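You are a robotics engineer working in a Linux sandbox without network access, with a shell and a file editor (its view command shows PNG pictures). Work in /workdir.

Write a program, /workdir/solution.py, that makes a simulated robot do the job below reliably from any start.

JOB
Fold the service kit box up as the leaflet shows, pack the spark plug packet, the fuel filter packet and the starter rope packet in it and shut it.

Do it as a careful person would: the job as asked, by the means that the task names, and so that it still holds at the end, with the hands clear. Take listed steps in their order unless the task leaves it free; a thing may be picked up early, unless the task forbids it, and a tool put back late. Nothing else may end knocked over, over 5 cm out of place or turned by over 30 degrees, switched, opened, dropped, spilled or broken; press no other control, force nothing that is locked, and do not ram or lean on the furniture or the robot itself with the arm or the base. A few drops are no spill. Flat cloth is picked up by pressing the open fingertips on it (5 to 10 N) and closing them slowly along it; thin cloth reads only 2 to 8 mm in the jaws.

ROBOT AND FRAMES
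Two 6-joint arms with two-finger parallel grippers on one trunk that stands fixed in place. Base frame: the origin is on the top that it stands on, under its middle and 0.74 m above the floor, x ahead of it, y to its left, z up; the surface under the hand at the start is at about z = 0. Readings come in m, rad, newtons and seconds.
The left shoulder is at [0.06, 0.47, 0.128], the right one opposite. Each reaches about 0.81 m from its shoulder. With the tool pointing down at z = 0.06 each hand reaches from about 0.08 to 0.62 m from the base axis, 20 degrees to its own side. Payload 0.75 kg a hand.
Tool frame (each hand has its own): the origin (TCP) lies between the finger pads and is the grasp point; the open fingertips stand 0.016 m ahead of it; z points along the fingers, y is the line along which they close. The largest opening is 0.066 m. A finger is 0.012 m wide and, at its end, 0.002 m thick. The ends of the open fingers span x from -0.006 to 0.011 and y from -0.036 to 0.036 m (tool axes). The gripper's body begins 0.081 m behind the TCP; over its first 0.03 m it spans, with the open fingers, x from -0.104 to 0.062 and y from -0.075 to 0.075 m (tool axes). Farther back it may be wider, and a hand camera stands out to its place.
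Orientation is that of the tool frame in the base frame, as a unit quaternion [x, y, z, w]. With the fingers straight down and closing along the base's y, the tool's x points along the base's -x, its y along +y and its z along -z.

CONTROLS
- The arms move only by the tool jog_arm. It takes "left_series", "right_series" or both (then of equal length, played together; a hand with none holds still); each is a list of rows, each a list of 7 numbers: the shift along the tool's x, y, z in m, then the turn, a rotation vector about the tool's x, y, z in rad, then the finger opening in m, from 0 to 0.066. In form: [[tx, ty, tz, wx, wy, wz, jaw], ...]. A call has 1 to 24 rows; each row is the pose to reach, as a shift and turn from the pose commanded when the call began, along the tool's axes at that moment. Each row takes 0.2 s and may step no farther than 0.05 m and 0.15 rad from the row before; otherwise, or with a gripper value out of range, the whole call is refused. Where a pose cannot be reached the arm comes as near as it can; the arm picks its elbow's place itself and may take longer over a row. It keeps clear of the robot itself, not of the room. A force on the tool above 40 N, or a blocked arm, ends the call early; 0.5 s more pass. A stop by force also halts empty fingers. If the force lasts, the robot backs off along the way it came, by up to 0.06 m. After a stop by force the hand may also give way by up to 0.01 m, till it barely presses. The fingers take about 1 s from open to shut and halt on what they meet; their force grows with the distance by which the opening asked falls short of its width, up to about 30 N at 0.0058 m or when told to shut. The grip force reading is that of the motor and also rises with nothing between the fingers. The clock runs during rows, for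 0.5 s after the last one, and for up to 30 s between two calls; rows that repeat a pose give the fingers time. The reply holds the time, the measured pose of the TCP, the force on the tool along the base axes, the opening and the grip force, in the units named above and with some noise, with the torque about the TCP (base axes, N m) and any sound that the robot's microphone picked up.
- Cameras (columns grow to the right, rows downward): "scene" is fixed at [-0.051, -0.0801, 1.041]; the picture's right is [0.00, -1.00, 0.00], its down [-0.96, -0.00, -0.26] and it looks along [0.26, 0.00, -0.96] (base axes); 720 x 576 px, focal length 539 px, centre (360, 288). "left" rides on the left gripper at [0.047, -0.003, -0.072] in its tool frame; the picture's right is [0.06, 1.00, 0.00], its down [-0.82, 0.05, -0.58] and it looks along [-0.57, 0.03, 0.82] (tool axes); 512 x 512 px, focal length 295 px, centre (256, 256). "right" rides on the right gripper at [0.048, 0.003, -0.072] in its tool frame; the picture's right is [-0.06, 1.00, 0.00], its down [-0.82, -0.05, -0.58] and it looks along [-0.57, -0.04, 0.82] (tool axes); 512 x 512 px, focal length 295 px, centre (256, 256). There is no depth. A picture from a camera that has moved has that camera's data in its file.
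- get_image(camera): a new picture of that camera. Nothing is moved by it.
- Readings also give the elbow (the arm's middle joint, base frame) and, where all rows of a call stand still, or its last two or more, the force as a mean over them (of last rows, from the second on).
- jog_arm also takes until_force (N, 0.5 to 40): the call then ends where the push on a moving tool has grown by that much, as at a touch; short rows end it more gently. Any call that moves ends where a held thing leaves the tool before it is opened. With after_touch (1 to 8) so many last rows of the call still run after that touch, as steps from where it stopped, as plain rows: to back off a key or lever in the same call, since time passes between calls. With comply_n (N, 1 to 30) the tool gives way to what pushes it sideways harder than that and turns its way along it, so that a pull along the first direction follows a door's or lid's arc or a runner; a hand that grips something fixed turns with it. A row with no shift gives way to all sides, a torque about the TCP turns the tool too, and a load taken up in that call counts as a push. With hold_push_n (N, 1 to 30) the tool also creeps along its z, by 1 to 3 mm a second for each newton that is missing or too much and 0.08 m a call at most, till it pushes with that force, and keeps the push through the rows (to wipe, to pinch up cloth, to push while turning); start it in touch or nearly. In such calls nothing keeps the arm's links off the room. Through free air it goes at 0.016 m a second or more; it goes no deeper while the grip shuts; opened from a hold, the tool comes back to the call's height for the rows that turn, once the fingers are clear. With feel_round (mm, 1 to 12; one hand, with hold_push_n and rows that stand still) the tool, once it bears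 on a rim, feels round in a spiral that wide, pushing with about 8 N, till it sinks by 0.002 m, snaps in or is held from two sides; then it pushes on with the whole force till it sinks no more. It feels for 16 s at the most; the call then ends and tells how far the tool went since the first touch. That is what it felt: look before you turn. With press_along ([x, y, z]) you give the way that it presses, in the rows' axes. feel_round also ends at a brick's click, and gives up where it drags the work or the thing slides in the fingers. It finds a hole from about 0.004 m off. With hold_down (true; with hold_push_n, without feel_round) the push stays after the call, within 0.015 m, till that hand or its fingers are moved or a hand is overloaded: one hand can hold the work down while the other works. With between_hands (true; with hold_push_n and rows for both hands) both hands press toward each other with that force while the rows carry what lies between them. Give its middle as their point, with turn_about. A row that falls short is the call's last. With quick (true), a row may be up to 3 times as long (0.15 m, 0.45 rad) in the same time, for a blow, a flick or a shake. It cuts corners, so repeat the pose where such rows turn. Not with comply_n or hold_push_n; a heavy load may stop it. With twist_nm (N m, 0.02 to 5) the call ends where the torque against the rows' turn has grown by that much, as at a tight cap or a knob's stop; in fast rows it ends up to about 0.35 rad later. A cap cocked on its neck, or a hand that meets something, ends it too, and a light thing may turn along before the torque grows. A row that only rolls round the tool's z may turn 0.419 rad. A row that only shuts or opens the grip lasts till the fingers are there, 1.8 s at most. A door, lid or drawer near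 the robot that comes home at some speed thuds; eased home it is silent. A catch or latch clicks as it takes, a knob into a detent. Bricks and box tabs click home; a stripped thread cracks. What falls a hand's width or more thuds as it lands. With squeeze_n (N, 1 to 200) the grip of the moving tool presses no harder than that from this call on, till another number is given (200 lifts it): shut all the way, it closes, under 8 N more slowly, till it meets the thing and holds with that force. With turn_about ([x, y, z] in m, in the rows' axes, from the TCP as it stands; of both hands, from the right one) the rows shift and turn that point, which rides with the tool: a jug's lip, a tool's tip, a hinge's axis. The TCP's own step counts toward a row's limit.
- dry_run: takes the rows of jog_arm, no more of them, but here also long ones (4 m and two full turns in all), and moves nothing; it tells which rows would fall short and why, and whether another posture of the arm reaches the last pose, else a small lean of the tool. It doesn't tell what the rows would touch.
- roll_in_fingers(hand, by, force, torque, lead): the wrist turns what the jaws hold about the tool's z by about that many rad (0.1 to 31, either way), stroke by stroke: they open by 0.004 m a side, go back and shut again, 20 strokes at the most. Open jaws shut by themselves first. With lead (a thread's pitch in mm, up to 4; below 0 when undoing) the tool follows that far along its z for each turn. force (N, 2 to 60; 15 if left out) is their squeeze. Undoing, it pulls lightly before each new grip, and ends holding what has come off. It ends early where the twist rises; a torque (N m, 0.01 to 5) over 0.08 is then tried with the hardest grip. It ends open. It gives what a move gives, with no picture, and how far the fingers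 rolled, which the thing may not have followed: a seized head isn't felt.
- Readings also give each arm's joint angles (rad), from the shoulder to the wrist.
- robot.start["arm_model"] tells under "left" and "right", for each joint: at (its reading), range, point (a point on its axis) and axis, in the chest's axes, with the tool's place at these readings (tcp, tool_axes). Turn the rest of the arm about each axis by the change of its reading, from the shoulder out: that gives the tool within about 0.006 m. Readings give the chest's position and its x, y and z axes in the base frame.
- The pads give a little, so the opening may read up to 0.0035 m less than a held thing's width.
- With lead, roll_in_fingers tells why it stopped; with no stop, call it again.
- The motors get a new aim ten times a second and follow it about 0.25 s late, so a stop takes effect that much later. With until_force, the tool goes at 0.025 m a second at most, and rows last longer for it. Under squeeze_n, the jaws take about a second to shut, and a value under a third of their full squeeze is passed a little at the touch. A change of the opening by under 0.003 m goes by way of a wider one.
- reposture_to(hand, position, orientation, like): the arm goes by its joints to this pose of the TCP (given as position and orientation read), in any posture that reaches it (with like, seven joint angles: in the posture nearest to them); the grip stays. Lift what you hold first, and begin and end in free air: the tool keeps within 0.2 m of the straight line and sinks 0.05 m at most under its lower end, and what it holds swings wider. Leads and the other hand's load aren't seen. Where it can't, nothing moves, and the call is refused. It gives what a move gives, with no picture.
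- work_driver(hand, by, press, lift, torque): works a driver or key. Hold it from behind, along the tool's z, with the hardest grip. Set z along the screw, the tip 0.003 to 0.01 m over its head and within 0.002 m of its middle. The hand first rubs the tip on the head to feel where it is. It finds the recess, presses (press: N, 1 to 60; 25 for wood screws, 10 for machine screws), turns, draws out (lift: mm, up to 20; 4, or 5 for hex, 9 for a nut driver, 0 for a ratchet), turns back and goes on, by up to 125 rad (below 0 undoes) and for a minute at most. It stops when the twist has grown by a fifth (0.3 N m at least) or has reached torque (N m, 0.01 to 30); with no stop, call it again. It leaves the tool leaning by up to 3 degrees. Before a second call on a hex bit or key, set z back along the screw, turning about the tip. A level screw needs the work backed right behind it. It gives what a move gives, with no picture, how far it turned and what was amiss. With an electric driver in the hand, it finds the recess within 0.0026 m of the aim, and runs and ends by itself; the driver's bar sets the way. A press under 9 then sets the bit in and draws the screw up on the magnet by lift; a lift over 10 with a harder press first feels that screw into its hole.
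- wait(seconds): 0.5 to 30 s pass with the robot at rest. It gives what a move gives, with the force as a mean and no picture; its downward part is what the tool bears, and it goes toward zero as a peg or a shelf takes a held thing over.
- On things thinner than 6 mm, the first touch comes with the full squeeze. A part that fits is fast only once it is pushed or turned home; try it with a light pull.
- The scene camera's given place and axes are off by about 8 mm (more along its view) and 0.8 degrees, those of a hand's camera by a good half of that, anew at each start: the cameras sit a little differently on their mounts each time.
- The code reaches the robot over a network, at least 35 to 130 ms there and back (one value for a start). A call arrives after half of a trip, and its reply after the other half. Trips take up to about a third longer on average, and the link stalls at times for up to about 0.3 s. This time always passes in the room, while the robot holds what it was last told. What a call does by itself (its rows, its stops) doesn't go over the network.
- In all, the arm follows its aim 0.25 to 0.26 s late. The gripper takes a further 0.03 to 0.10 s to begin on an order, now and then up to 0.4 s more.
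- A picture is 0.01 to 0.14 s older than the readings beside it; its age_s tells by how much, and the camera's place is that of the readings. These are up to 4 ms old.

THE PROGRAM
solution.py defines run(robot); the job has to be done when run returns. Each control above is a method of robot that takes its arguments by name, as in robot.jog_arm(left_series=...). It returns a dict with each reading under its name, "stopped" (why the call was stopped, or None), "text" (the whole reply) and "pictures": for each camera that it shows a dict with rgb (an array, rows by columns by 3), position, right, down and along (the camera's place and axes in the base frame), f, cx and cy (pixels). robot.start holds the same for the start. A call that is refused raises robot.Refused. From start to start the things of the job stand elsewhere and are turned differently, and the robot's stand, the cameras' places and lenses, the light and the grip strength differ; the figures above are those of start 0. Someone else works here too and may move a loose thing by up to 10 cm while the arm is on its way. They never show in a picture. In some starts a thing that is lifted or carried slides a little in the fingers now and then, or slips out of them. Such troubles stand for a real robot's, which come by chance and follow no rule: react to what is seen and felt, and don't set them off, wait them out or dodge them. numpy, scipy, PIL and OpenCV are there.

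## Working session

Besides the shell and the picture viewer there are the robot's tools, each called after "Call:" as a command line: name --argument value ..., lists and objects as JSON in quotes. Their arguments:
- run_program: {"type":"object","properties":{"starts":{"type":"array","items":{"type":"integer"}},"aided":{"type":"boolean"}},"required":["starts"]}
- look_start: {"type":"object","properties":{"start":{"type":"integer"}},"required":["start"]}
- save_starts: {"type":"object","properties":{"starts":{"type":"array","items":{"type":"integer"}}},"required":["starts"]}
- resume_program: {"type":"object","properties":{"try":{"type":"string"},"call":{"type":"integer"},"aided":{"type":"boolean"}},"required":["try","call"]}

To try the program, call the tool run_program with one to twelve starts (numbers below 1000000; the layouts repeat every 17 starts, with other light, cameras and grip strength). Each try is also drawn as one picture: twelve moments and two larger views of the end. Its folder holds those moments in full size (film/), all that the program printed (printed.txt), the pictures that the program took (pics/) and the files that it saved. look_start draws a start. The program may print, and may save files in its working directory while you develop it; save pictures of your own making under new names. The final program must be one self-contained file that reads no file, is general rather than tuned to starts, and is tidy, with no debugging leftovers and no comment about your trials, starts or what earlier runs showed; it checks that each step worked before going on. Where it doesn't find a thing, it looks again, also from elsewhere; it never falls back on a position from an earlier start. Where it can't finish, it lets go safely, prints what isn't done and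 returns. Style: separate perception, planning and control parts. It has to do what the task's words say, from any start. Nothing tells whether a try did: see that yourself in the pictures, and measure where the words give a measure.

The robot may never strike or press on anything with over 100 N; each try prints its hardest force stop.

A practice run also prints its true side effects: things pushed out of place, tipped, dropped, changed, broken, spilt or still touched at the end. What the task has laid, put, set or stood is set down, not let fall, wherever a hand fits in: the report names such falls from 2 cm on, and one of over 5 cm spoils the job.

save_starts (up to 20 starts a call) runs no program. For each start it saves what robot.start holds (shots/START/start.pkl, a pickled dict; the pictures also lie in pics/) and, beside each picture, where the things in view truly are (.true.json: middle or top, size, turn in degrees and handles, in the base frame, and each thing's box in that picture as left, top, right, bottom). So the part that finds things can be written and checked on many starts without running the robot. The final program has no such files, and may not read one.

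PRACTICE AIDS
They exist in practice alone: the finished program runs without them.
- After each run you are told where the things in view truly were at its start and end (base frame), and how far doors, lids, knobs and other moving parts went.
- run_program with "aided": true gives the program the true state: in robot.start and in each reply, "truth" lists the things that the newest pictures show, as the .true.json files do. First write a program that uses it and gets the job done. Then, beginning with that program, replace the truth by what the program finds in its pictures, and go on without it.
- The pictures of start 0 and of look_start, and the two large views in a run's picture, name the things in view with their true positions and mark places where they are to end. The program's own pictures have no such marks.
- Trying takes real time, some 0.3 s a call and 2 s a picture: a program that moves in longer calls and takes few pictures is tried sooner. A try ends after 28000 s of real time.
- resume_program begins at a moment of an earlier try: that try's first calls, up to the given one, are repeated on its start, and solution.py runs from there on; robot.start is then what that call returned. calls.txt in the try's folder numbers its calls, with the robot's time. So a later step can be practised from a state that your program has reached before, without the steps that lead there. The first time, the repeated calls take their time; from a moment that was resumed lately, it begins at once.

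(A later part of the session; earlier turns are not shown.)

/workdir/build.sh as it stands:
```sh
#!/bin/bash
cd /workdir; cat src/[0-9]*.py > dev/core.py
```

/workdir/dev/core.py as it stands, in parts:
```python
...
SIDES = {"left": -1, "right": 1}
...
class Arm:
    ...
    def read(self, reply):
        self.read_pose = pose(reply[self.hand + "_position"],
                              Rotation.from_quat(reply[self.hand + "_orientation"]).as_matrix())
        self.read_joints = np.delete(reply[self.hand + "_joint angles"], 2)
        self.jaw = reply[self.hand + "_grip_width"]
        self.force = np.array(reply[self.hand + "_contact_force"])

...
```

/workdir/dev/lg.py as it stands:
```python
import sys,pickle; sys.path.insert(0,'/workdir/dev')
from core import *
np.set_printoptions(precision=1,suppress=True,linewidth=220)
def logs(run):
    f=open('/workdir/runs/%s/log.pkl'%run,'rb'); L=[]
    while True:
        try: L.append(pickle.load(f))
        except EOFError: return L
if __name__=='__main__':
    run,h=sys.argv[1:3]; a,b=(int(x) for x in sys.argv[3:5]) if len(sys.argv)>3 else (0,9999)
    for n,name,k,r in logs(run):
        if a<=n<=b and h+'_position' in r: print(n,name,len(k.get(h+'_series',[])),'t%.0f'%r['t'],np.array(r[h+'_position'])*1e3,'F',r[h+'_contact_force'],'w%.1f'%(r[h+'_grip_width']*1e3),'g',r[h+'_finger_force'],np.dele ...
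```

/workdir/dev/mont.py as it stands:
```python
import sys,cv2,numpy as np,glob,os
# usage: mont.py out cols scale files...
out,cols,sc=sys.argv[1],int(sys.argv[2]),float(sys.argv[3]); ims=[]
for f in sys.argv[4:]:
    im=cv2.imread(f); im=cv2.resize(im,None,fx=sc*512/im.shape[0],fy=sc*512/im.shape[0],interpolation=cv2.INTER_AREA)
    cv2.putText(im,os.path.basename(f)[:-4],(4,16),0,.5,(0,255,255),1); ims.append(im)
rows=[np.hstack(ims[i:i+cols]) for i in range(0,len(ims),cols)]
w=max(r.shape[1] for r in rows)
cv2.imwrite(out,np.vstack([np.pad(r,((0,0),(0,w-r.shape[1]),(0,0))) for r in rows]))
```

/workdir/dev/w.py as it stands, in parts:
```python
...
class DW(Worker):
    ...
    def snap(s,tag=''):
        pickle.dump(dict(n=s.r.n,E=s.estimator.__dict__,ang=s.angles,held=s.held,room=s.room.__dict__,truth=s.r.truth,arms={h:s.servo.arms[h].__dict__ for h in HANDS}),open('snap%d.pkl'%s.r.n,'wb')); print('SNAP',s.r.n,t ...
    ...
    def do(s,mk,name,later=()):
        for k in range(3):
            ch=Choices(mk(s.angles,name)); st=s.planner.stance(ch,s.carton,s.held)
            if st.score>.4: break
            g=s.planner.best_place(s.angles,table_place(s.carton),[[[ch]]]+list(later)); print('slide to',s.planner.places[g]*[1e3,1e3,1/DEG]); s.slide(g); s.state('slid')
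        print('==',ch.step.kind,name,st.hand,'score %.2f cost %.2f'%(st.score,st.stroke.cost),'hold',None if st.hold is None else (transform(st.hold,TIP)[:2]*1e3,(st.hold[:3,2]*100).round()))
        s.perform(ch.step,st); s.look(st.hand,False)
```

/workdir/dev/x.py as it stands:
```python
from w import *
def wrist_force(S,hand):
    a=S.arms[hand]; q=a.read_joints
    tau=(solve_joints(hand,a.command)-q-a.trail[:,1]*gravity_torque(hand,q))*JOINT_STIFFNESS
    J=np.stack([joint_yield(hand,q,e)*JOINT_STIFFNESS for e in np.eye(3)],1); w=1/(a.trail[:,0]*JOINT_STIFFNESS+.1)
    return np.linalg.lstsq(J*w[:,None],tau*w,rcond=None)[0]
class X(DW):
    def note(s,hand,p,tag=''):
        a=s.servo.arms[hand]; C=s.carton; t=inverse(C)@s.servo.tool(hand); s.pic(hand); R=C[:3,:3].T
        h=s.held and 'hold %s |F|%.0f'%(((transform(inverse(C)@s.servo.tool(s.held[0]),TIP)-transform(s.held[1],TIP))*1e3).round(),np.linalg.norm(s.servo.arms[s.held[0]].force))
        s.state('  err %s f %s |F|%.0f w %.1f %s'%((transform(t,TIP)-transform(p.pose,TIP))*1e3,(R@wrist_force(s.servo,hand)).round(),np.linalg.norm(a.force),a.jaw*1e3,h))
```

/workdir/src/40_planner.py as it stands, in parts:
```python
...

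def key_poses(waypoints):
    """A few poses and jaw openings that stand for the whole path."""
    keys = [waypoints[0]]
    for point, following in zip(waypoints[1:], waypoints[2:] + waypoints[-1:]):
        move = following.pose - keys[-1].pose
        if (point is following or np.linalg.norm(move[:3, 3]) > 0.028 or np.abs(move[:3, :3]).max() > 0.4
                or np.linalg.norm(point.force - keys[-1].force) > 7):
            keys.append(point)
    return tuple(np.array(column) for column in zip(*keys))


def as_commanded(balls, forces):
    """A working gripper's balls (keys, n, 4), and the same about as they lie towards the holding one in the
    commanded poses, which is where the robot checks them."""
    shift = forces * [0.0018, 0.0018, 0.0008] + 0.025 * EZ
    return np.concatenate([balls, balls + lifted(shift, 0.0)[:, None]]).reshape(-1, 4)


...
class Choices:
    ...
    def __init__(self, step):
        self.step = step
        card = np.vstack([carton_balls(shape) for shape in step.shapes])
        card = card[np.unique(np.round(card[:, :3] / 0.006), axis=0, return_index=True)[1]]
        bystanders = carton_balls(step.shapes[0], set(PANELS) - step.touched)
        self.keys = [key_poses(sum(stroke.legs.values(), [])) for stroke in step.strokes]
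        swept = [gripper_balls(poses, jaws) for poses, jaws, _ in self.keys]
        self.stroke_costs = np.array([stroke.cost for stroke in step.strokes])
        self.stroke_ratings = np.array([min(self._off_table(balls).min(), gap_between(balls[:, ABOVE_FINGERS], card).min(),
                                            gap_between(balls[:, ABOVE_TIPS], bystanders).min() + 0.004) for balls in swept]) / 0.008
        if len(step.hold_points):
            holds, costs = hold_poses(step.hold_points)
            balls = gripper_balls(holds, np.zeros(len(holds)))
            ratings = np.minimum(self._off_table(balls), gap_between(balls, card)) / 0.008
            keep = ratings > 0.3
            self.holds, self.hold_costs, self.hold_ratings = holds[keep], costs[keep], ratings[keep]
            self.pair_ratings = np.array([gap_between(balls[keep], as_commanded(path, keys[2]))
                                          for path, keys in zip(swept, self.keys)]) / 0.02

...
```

```bash
cd /workdir
python - <<'EOF'
p='src/40_planner.py'; s=open(p).read()
a=s.index('def key_poses'); b=s.index('def as_commanded')
s=s[:a]+'''def key_poses(legs):
    """A few poses, jaw openings and forces that stand for a whole stroke."""
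    keys = []
    for leg in legs.values():
        for point, following in zip(leg, leg[1:] + leg[-1:]):
            move = following.pose - keys[-1].pose if keys else np.ones((4, 4))
            if (point is following or np.linalg.norm(move[:3, 3]) > 0.032 or np.abs(move[:3, :3]).max() > 0.5
                    or np.linalg.norm(point.force - keys[-1].force) > 7):
                keys.append(point)
    return tuple(np.array(column) for column in zip(*keys))


'''+s[b:]
s=s.replace("key_poses(sum(stroke.legs.values(), []))","key_poses(stroke.legs)")
open(p,'w').write(s)
EOF
./build.sh
cat > solution.py <<'EOF'
import sys; sys.path.insert(0,'/workdir/dev')
from x import *
def run(robot):
    d=X(robot,('035_start4',125))
    for mk,n in [(ear_step,a+' back ear') for a in SIDES]+[(lift_step,'inner wall'),(fold_step,'inner wall'),(roll_step,'inner wall')]:
        d.do(mk,n); d.snap()
EOF
```

```text
(no output)
```

Call:
resume_program --try "035_start4" --call 125 --aided true

```text
start 4: the program crashed; ended at 428 s after 81 calls; force stops 1, the hardest at 40 N; side effects: kit box inner is still touched; picture: runs/036_start4/film.png
truly, at the start (base frame, m): service kit box middle [0.214, -0.144, 0.002], turned -38.0 degrees; spark plug packet middle [0.087, 0.098, 0.01], turned 172.0 degrees; service kit box inside top [0.215, -0.143, 0.003], turned -38.0 degrees; fuel filter packet middle [0.237, 0.162, 0.01], turned 120.0 degrees; starter rope packet middle [0.677, 0.152, 0.009], turned 20.0 degrees; service kit box right back ear middle [0.36, -0.153, 0.002], turned to 0.0 degrees (shut 90.0, open 0.0); service kit box right side middle [0.308, -0.219, 0.002], turned to 0.0 degrees (shut 90.0, open 0.0); box leaflet middle [0.549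, -0.132, 0.133], turned -105.0 degrees; service kit box right lid wing middle [0.404, -0.081, 0.002], turned to 0.0 degrees (shut 90.0, open 0.0); service kit box lid flap middle [0.363, 0.044, 0.002], turned to 0.0 degrees (shut 90.0, open 0.0); service kit box right front ear middle [0.253, -0.287, 0.002], turned to -0.0 degrees (shut 90.0, open 0.0); service kit box back wall middle [0.267, -0.077, 0.002], turned to -0.0 degrees (shut 90.0, open 0.0); service kit box left lid wing middle [0.232, 0.055, 0.002], turned to 0.0 degrees (shut 90.0, open 0.0); service kit box lid middle [0.316, -0.015, 0.002], turned to -0.0 degrees (shut 90.0, open 0.0); service kit box front wall middle [0.16, -0.211, 0.002], turned to -0.0 degrees (shut 90.0, open 0.0); service kit box wall top middle [0.144, -0.232, 0.002], turned to -0.0 degrees (shut 90.0, open 0.0)
truly, at the end (base frame, m): service kit box middle [0.146, -0.13, 0.002], turned -68.0 degrees; spark plug packet middle [0.087, 0.098, 0.01], turned 172.0 degrees; service kit box inside top [0.148, -0.13, 0.003], turned -68.0 degrees; fuel filter packet middle [0.237, 0.162, 0.01], turned 120.0 degrees; starter rope packet middle [0.677, 0.152, 0.009], turned 20.0 degrees; service kit box inner wall middle [0.11, -0.145, 0.074], turned to 9.6 degrees (shut 90.0, open 0.0); service kit box wall top middle [0.099, -0.15, 0.051], turned to 6.7 degrees (shut 90.0, open 0.0); service kit box left back ear middle [0.172, -0.029, 0.034], turned to 79.7 degrees (shut 90.0, open 0.0); service kit box left side middle [0.105, -0.032, 0.023], turned to 64.1 degrees (shut 90.0, open 0.0); service kit box front wall middle [0.094, -0.152, 0.025], turned to 102.0 degrees (shut 90.0, open 0.0); service kit box back wall middle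 [0.225, -0.098, 0.002], turned to 0.0 degrees (shut 90.0, open 0.0); service kit box left front ear middle [0.076, -0.067, 0.033], turned to 126.5 degrees (shut 90.0, open 0.0); service kit box right front ear middle [0.141, -0.225, 0.033], turned to 126.4 degrees (shut 90.0, open 0.0); service kit box right side middle [0.187, -0.229, 0.023], turned to 64.0 degrees (shut 90.0, open 0.0); service kit box right back ear middle [0.234, -0.184, 0.034], turned to 83.8 degrees (shut 90.0, open 0.0); service kit box lid middle [0.299, -0.067, 0.002], turned to -0.0 degrees (shut 90.0, open 0.0)
truly, parts that move: service kit box right back ear turns from 90 (shut) to 0 (open) degrees: 0 at the start, -8.9 to 160.6 on the way, 83.8 at the end; service kit box right side turns from 90 (shut) to 0 (open) degrees: 0 at the start, 0 to 139.6 on the way, 64 at the end; service kit box right lid wing turns from 90 (shut) to 0 (open) degrees: 0 at the start, 0 to 0.2 on the way, 0.2 at the end; service kit box lid flap turns from 90 (shut) to 0 (open) degrees: 0 at the start, 0 to 0.2 on the way, 0.2 at the end; service kit box right front ear turns from 90 (shut) to 0 (open) degrees: -0 at the start, -9 to 159.7 on the way, 126.4 at the end; service kit box back wall turns from 90 (shut) to 0 (open) degrees: -0 at the start, -3.1 to 0.2 on the way, 0 at the end; service kit box left lid wing turns from 90 (shut) to 0 (open) degrees: 0 at the start, 0 to 0.3 on the way, 0.3 at the end; service kit box lid turns from 90 (shut) to 0 (open) degrees: -0 at the start, -0.2 to 2.4 on the way, -0 at the end
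lift inner wall right score 0.61 cost 0.27 hold (array([ 0., 25.]), array([ -0., -62., -79.]))
174   err [ 2.1  0.3 -0.3] f [-1. 16. -5.] |F|26 w 66.3 hold [2. 3. 0.] |F|25 box [0.217, -0.185, 0.001] -10.0 0 RBE=84 RS=70 RFE=84 LFE=84 LS=70 LBE=80
176   err [ 2.9 -1.9 -2.8] f [-2. 10.  1.] |F|17 w 66.3 hold [2. 3. 1.] |F|23 box [0.217, -0.185, 0.001] -10.0 0 RBE=84 RS=70 RFE=84 WT=16 IW=21 LFE=84 LS=70 LBE=80
178 look box [0.217, -0.185, 0.001] -10.0 0 RBE=84 RS=70 RFE=84 WT=2 IW=6 LFE=84 LS=70 LBE=80
SNAP 178 
slide to [ 140. -140.  -70.]
194 slid box [0.144, -0.134, 0.002] -70.0 0 RBE=84 RS=69 RFE=84 WT=2 IW=6 LBE=80
== fold inner wall right score 0.92 cost 0.02 hold (array([-45.,  25.]), array([ 37.,  -0., -93.]))
   [206] STOP stopped in row 6 (right hand): the force on the tool passed its limit at 40 N (the readings are from after the stop); the commanded pose is now the measured one
Traceback (most recent call last):
  File "solution.py", line 6, in run
    d.do(mk,n); d.snap()
    ~~~~^^^^^^
  File "/workdir/dev/w.py", line 44, in do
    s.perform(ch.step,st); s.look(st.hand,False)
    ~~~~~~~~~^^^^^^^^^^^^
  File "/workdir/dev/core.py", line 1414, in perform
    getattr(self, "_" + step.kind)(hand, legs)
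    ~~~~~~~~~~~~~~~~~~~~~~~~~~~~~~^^^^^^^^^^^^
  File "/workdir/dev/core.py", line 1427, in _fold
    self.play(hand, legs["fold"], 0.006, onward=True)
    ~~~~~~~~~^^^^^^^^^^^^^^^^^^^^^^^^^^^^^^^^^^^^^^^^
  File "/workdir/dev/core.py", line 1376, in play
    self.servo.move(hand, placed(self.carton, waypoints), step, 0.14, braced=braced, **options)
    ~~~~~~~~~~~~~~~^^^^^^^^^^^^^^^^^^^^^^^^^^^^^^^^^^^^^^^^^^^^^^^^^^^^^^^^^^^^^^^^^^^^^^^^^^^^
  File "/workdir/dev/core.py", line 1315, in move
    self.follow(paths, free, onward, **options)
    ~~~~~~~~~~~^^^^^^^^^^^^^^^^^^^^^^^^^^^^^^^^
  File "/workdir/dev/core.py", line 1288, in follow
    self._play(targets, options)
    ~~~~~~~~~~^^^^^^^^^^^^^^^^^^
  File "/workdir/dev/core.py", line 1281, in _play
    raise Trouble("the arm stopped: %s" % (self.reply["stopped"] or "a pose was out of reach"))
core.Trouble: the arm stopped: stopped in row 6 (right hand): the force on the tool passed its limit at 40 N (the readings are from after the stop); the commanded pose is now the measured one
```

```bash
cd /workdir && head -12 runs/036_start4/printed.txt | cut -c1-200; python dev/lg.py 036_start4 right 200 207;  python dev/lg.py 036_start4 left 200 207; ls runs/036_start4/*.png | tail -5; python dev/mont.py v/m.png 3 .8 runs/036_start4/c174_right.png runs/036_start4/c176_right.png runs/036_start4/c20*_right.png runs/036_start4/film/11*
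```

```text
== ear left back ear right score 0.76 cost 0.10 hold (array([ 50., 190.]), array([   0.,    0., -100.]))
141   err [4.8 5.3 1. ] f [-4. -6. -3.] |F|5 w 8.0 hold [-0. -2.  0.] |F|20 box [0.216, -0.188, 0.003] -10.0 0 BW=-2 lid=2 LFE=84 LS=73 LBE=148
144 look box [0.216, -0.188, 0.002] -10.0 0 RS=72 BW=-2 lid=1 LFE=84 LS=70 LBE=80
SNAP 144 
== ear right back ear right score 1.00 cost 0.00 hold (array([-50., 190.]), array([   0.,    0., -100.]))
158   err [-1.1  1.3 -0.2] f [ 2. -1.  1.] |F|11 w 2.7 hold [0. 1. 0.] |F|22 box [0.217, -0.188, 0.002] -10.0 0 RBE=161 RS=78 RFE=84 BW=-1 lid=1 LBE=80
161 look box [0.217, -0.188, 0.002] -10.0 0 RBE=84 RS=70 RFE=84 BW=-2 lid=1 LS=70 LBE=80
SNAP 161 
== lift inner wall right score 0.61 cost 0.27 hold (array([ 0., 25.]), array([ -0., -62., -79.]))
174   err [ 2.1  0.3 -0.3] f [-1. 16. -5.] |F|26 w 66.3 hold [2. 3. 0.] |F|25 box [0.217, -0.185, 0.001] -10.0 0 RBE=84 RS=70 RFE=84 LFE=84 LS=70 LBE=80
176   err [ 2.9 -1.9 -2.8] f [-2. 10.  1.] |F|17 w 66.3 hold [2. 3. 1.] |F|23 box [0.217, -0.185, 0.001] -10.0 0 RBE=84 RS=70 RFE=84 WT=16 IW=21 LFE=84 LS=70 LBE=80
178 look box [0.217, -0.185, 0.001] -10.0 0 RBE=84 RS=70 RFE=84 WT=2 IW=6 LFE=84 LS=70 LBE=80
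200 jog_arm 0 t410 [ 256.8 -465.6  211.1] F [2.6, 1.4, -3.8] w65.8 g 0.1 [-0.0, -0.57, 2.14, 0.03, 1.52, 0.04] 
201 jog_arm 24 t416 [ 150.5 -231.8  132.9] F [0.7, 1.4, 5.6] w65.8 g 0.1 [1.49, -0.23, 2.2, -0.38, 1.31, 0.44] 
202 jog_arm 10 t419 [  -3.3 -205.5   74.9] F [-0.8, 1.5, 5.8] w65.8 g 0.1 [2.17, -0.06, 2.29, -0.57, 1.13, 0.62] 
204 jog_arm 6 t421 [  11.7 -200.2   31.5] F [-4.5, -0.2, 10.4] w65.7 g 0.1 [2.12, 0.04, 2.35, -0.65, 0.97, 0.69] 
205 jog_arm 24 t426 [ 100.7 -165.2   96.4] F [-2.1, -9.9, 2.3] w30.0 g 0.2 [1.77, -0.12, 2.28, -0.65, 1.0, 0.27] 
206 jog_arm 8 t428 [ 111.2 -159.4   91.5] F [-0.5, 2.2, 0.8] w30.0 g 0.1 [1.72, -0.12, 2.29, -0.66, 0.93, 0.25] stopped in row 6 (right hand): the force on the tool passed its limit at 40 N (the readings are from after the stop); the commanded pose is now the measured one
200 jog_arm 3 t410 [155.9 -72.9  15.9] F [1.0, -8.6, 18.2] w0.0 g 21.3 [1.43, 0.6, 1.46, -0.15, 0.74, 1.88] 
201 jog_arm 0 t416 [155.9 -72.6  15.6] F [1.0, -10.5, 19.7] w0.0 g 21.2 [1.43, 0.6, 1.46, -0.14, 0.74, 1.88] 
202 jog_arm 0 t419 [155.8 -72.4  15.6] F [1.8, -8.7, 19.5] w0.0 g 21.0 [1.43, 0.6, 1.46, -0.14, 0.74, 1.88] 
204 jog_arm 0 t421 [155.8 -72.3  15.6] F [1.4, -8.9, 19.4] w0.0 g 21.9 [1.43, 0.6, 1.46, -0.14, 0.74, 1.88] 
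205 jog_arm 24 t426 [155.9 -72.1  15.6] F [4.5, -8.8, 21.0] w0.0 g 21.2 [1.43, 0.6, 1.46, -0.14, 0.74, 1.88] 
206 jog_arm 8 t428 [157.9 -70.1  16.1] F [1.6, -0.9, 1.7] w0.0 g 21.8 [1.42, 0.59, 1.47, -0.14, 0.74, 1.88] stopped in row 6 (right hand): the force on the tool passed its limit at 40 N (the readings are from after the stop); the commanded pose is now the measured one
runs/036_start4/c189_right.png
runs/036_start4/c194_right.png
runs/036_start4/c197_left.png
runs/036_start4/c203_right.png
runs/036_start4/film.png
```

View /workdir/runs/036_start4/film.png

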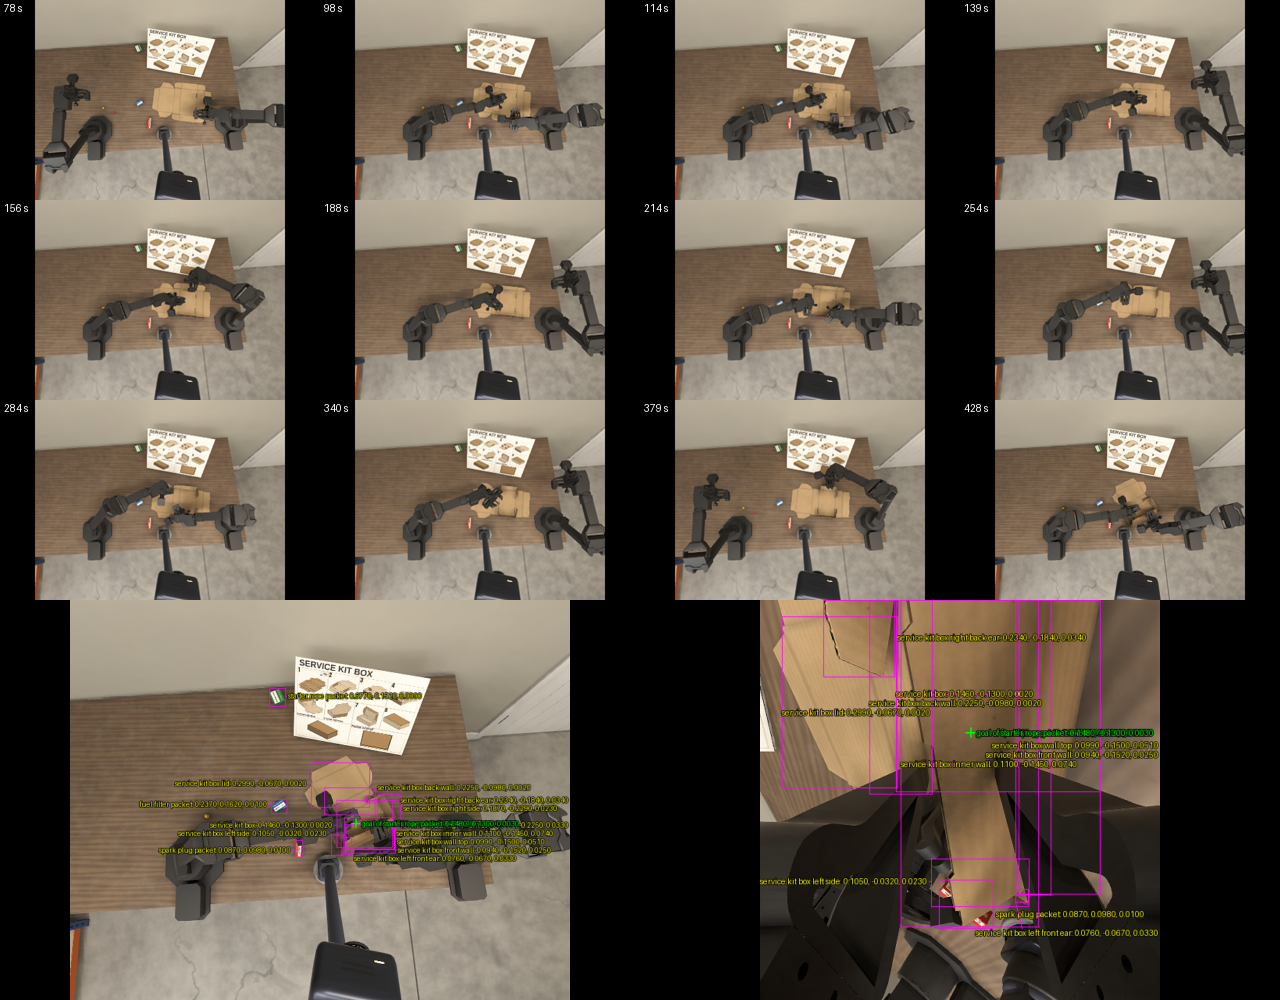

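```bash
cd /workdir && wc -l src/*.py dev/*.py && cat solution.py
```

```text
   363 src/10_geometry.py
   258 src/20_perception.py
   213 src/30_strokes.py
   311 src/40_planner.py
   183 src/50_servo.py
   153 src/60_job.py
    68 dev/ba.py
    28 dev/cal.py
    16 dev/cg.py
  1481 dev/core.py
   151 dev/ex.py
    17 dev/f2.py
    16 dev/fing.py
    14 dev/fr.py
    47 dev/h.py
    21 dev/kfit.py
    18 dev/kfit2.py
     8 dev/kfit3.py
    24 dev/kfit4.py
    30 dev/kin0.py
    27 dev/kp.py
     9 dev/kp2.py
    12 dev/lg.py
    61 dev/lib0.py
     9 dev/mont.py
    30 dev/ov.py
    17 dev/t_est.py
    19 dev/t_plan.py
    10 dev/t_plan2.py
    44 dev/w.py
    11 dev/x.py
  3669 total
import sys; sys.path.insert(0,'/workdir/dev')
from x import *
def run(robot):
    d=X(robot,('035_start4',125))
    for mk,n in [(ear_step,a+' back ear') for a in SIDES]+[(lift_step,'inner wall'),(fold_step,'inner wall'),(roll_step,'inner wall')]:
        d.do(mk,n); d.snap()
```

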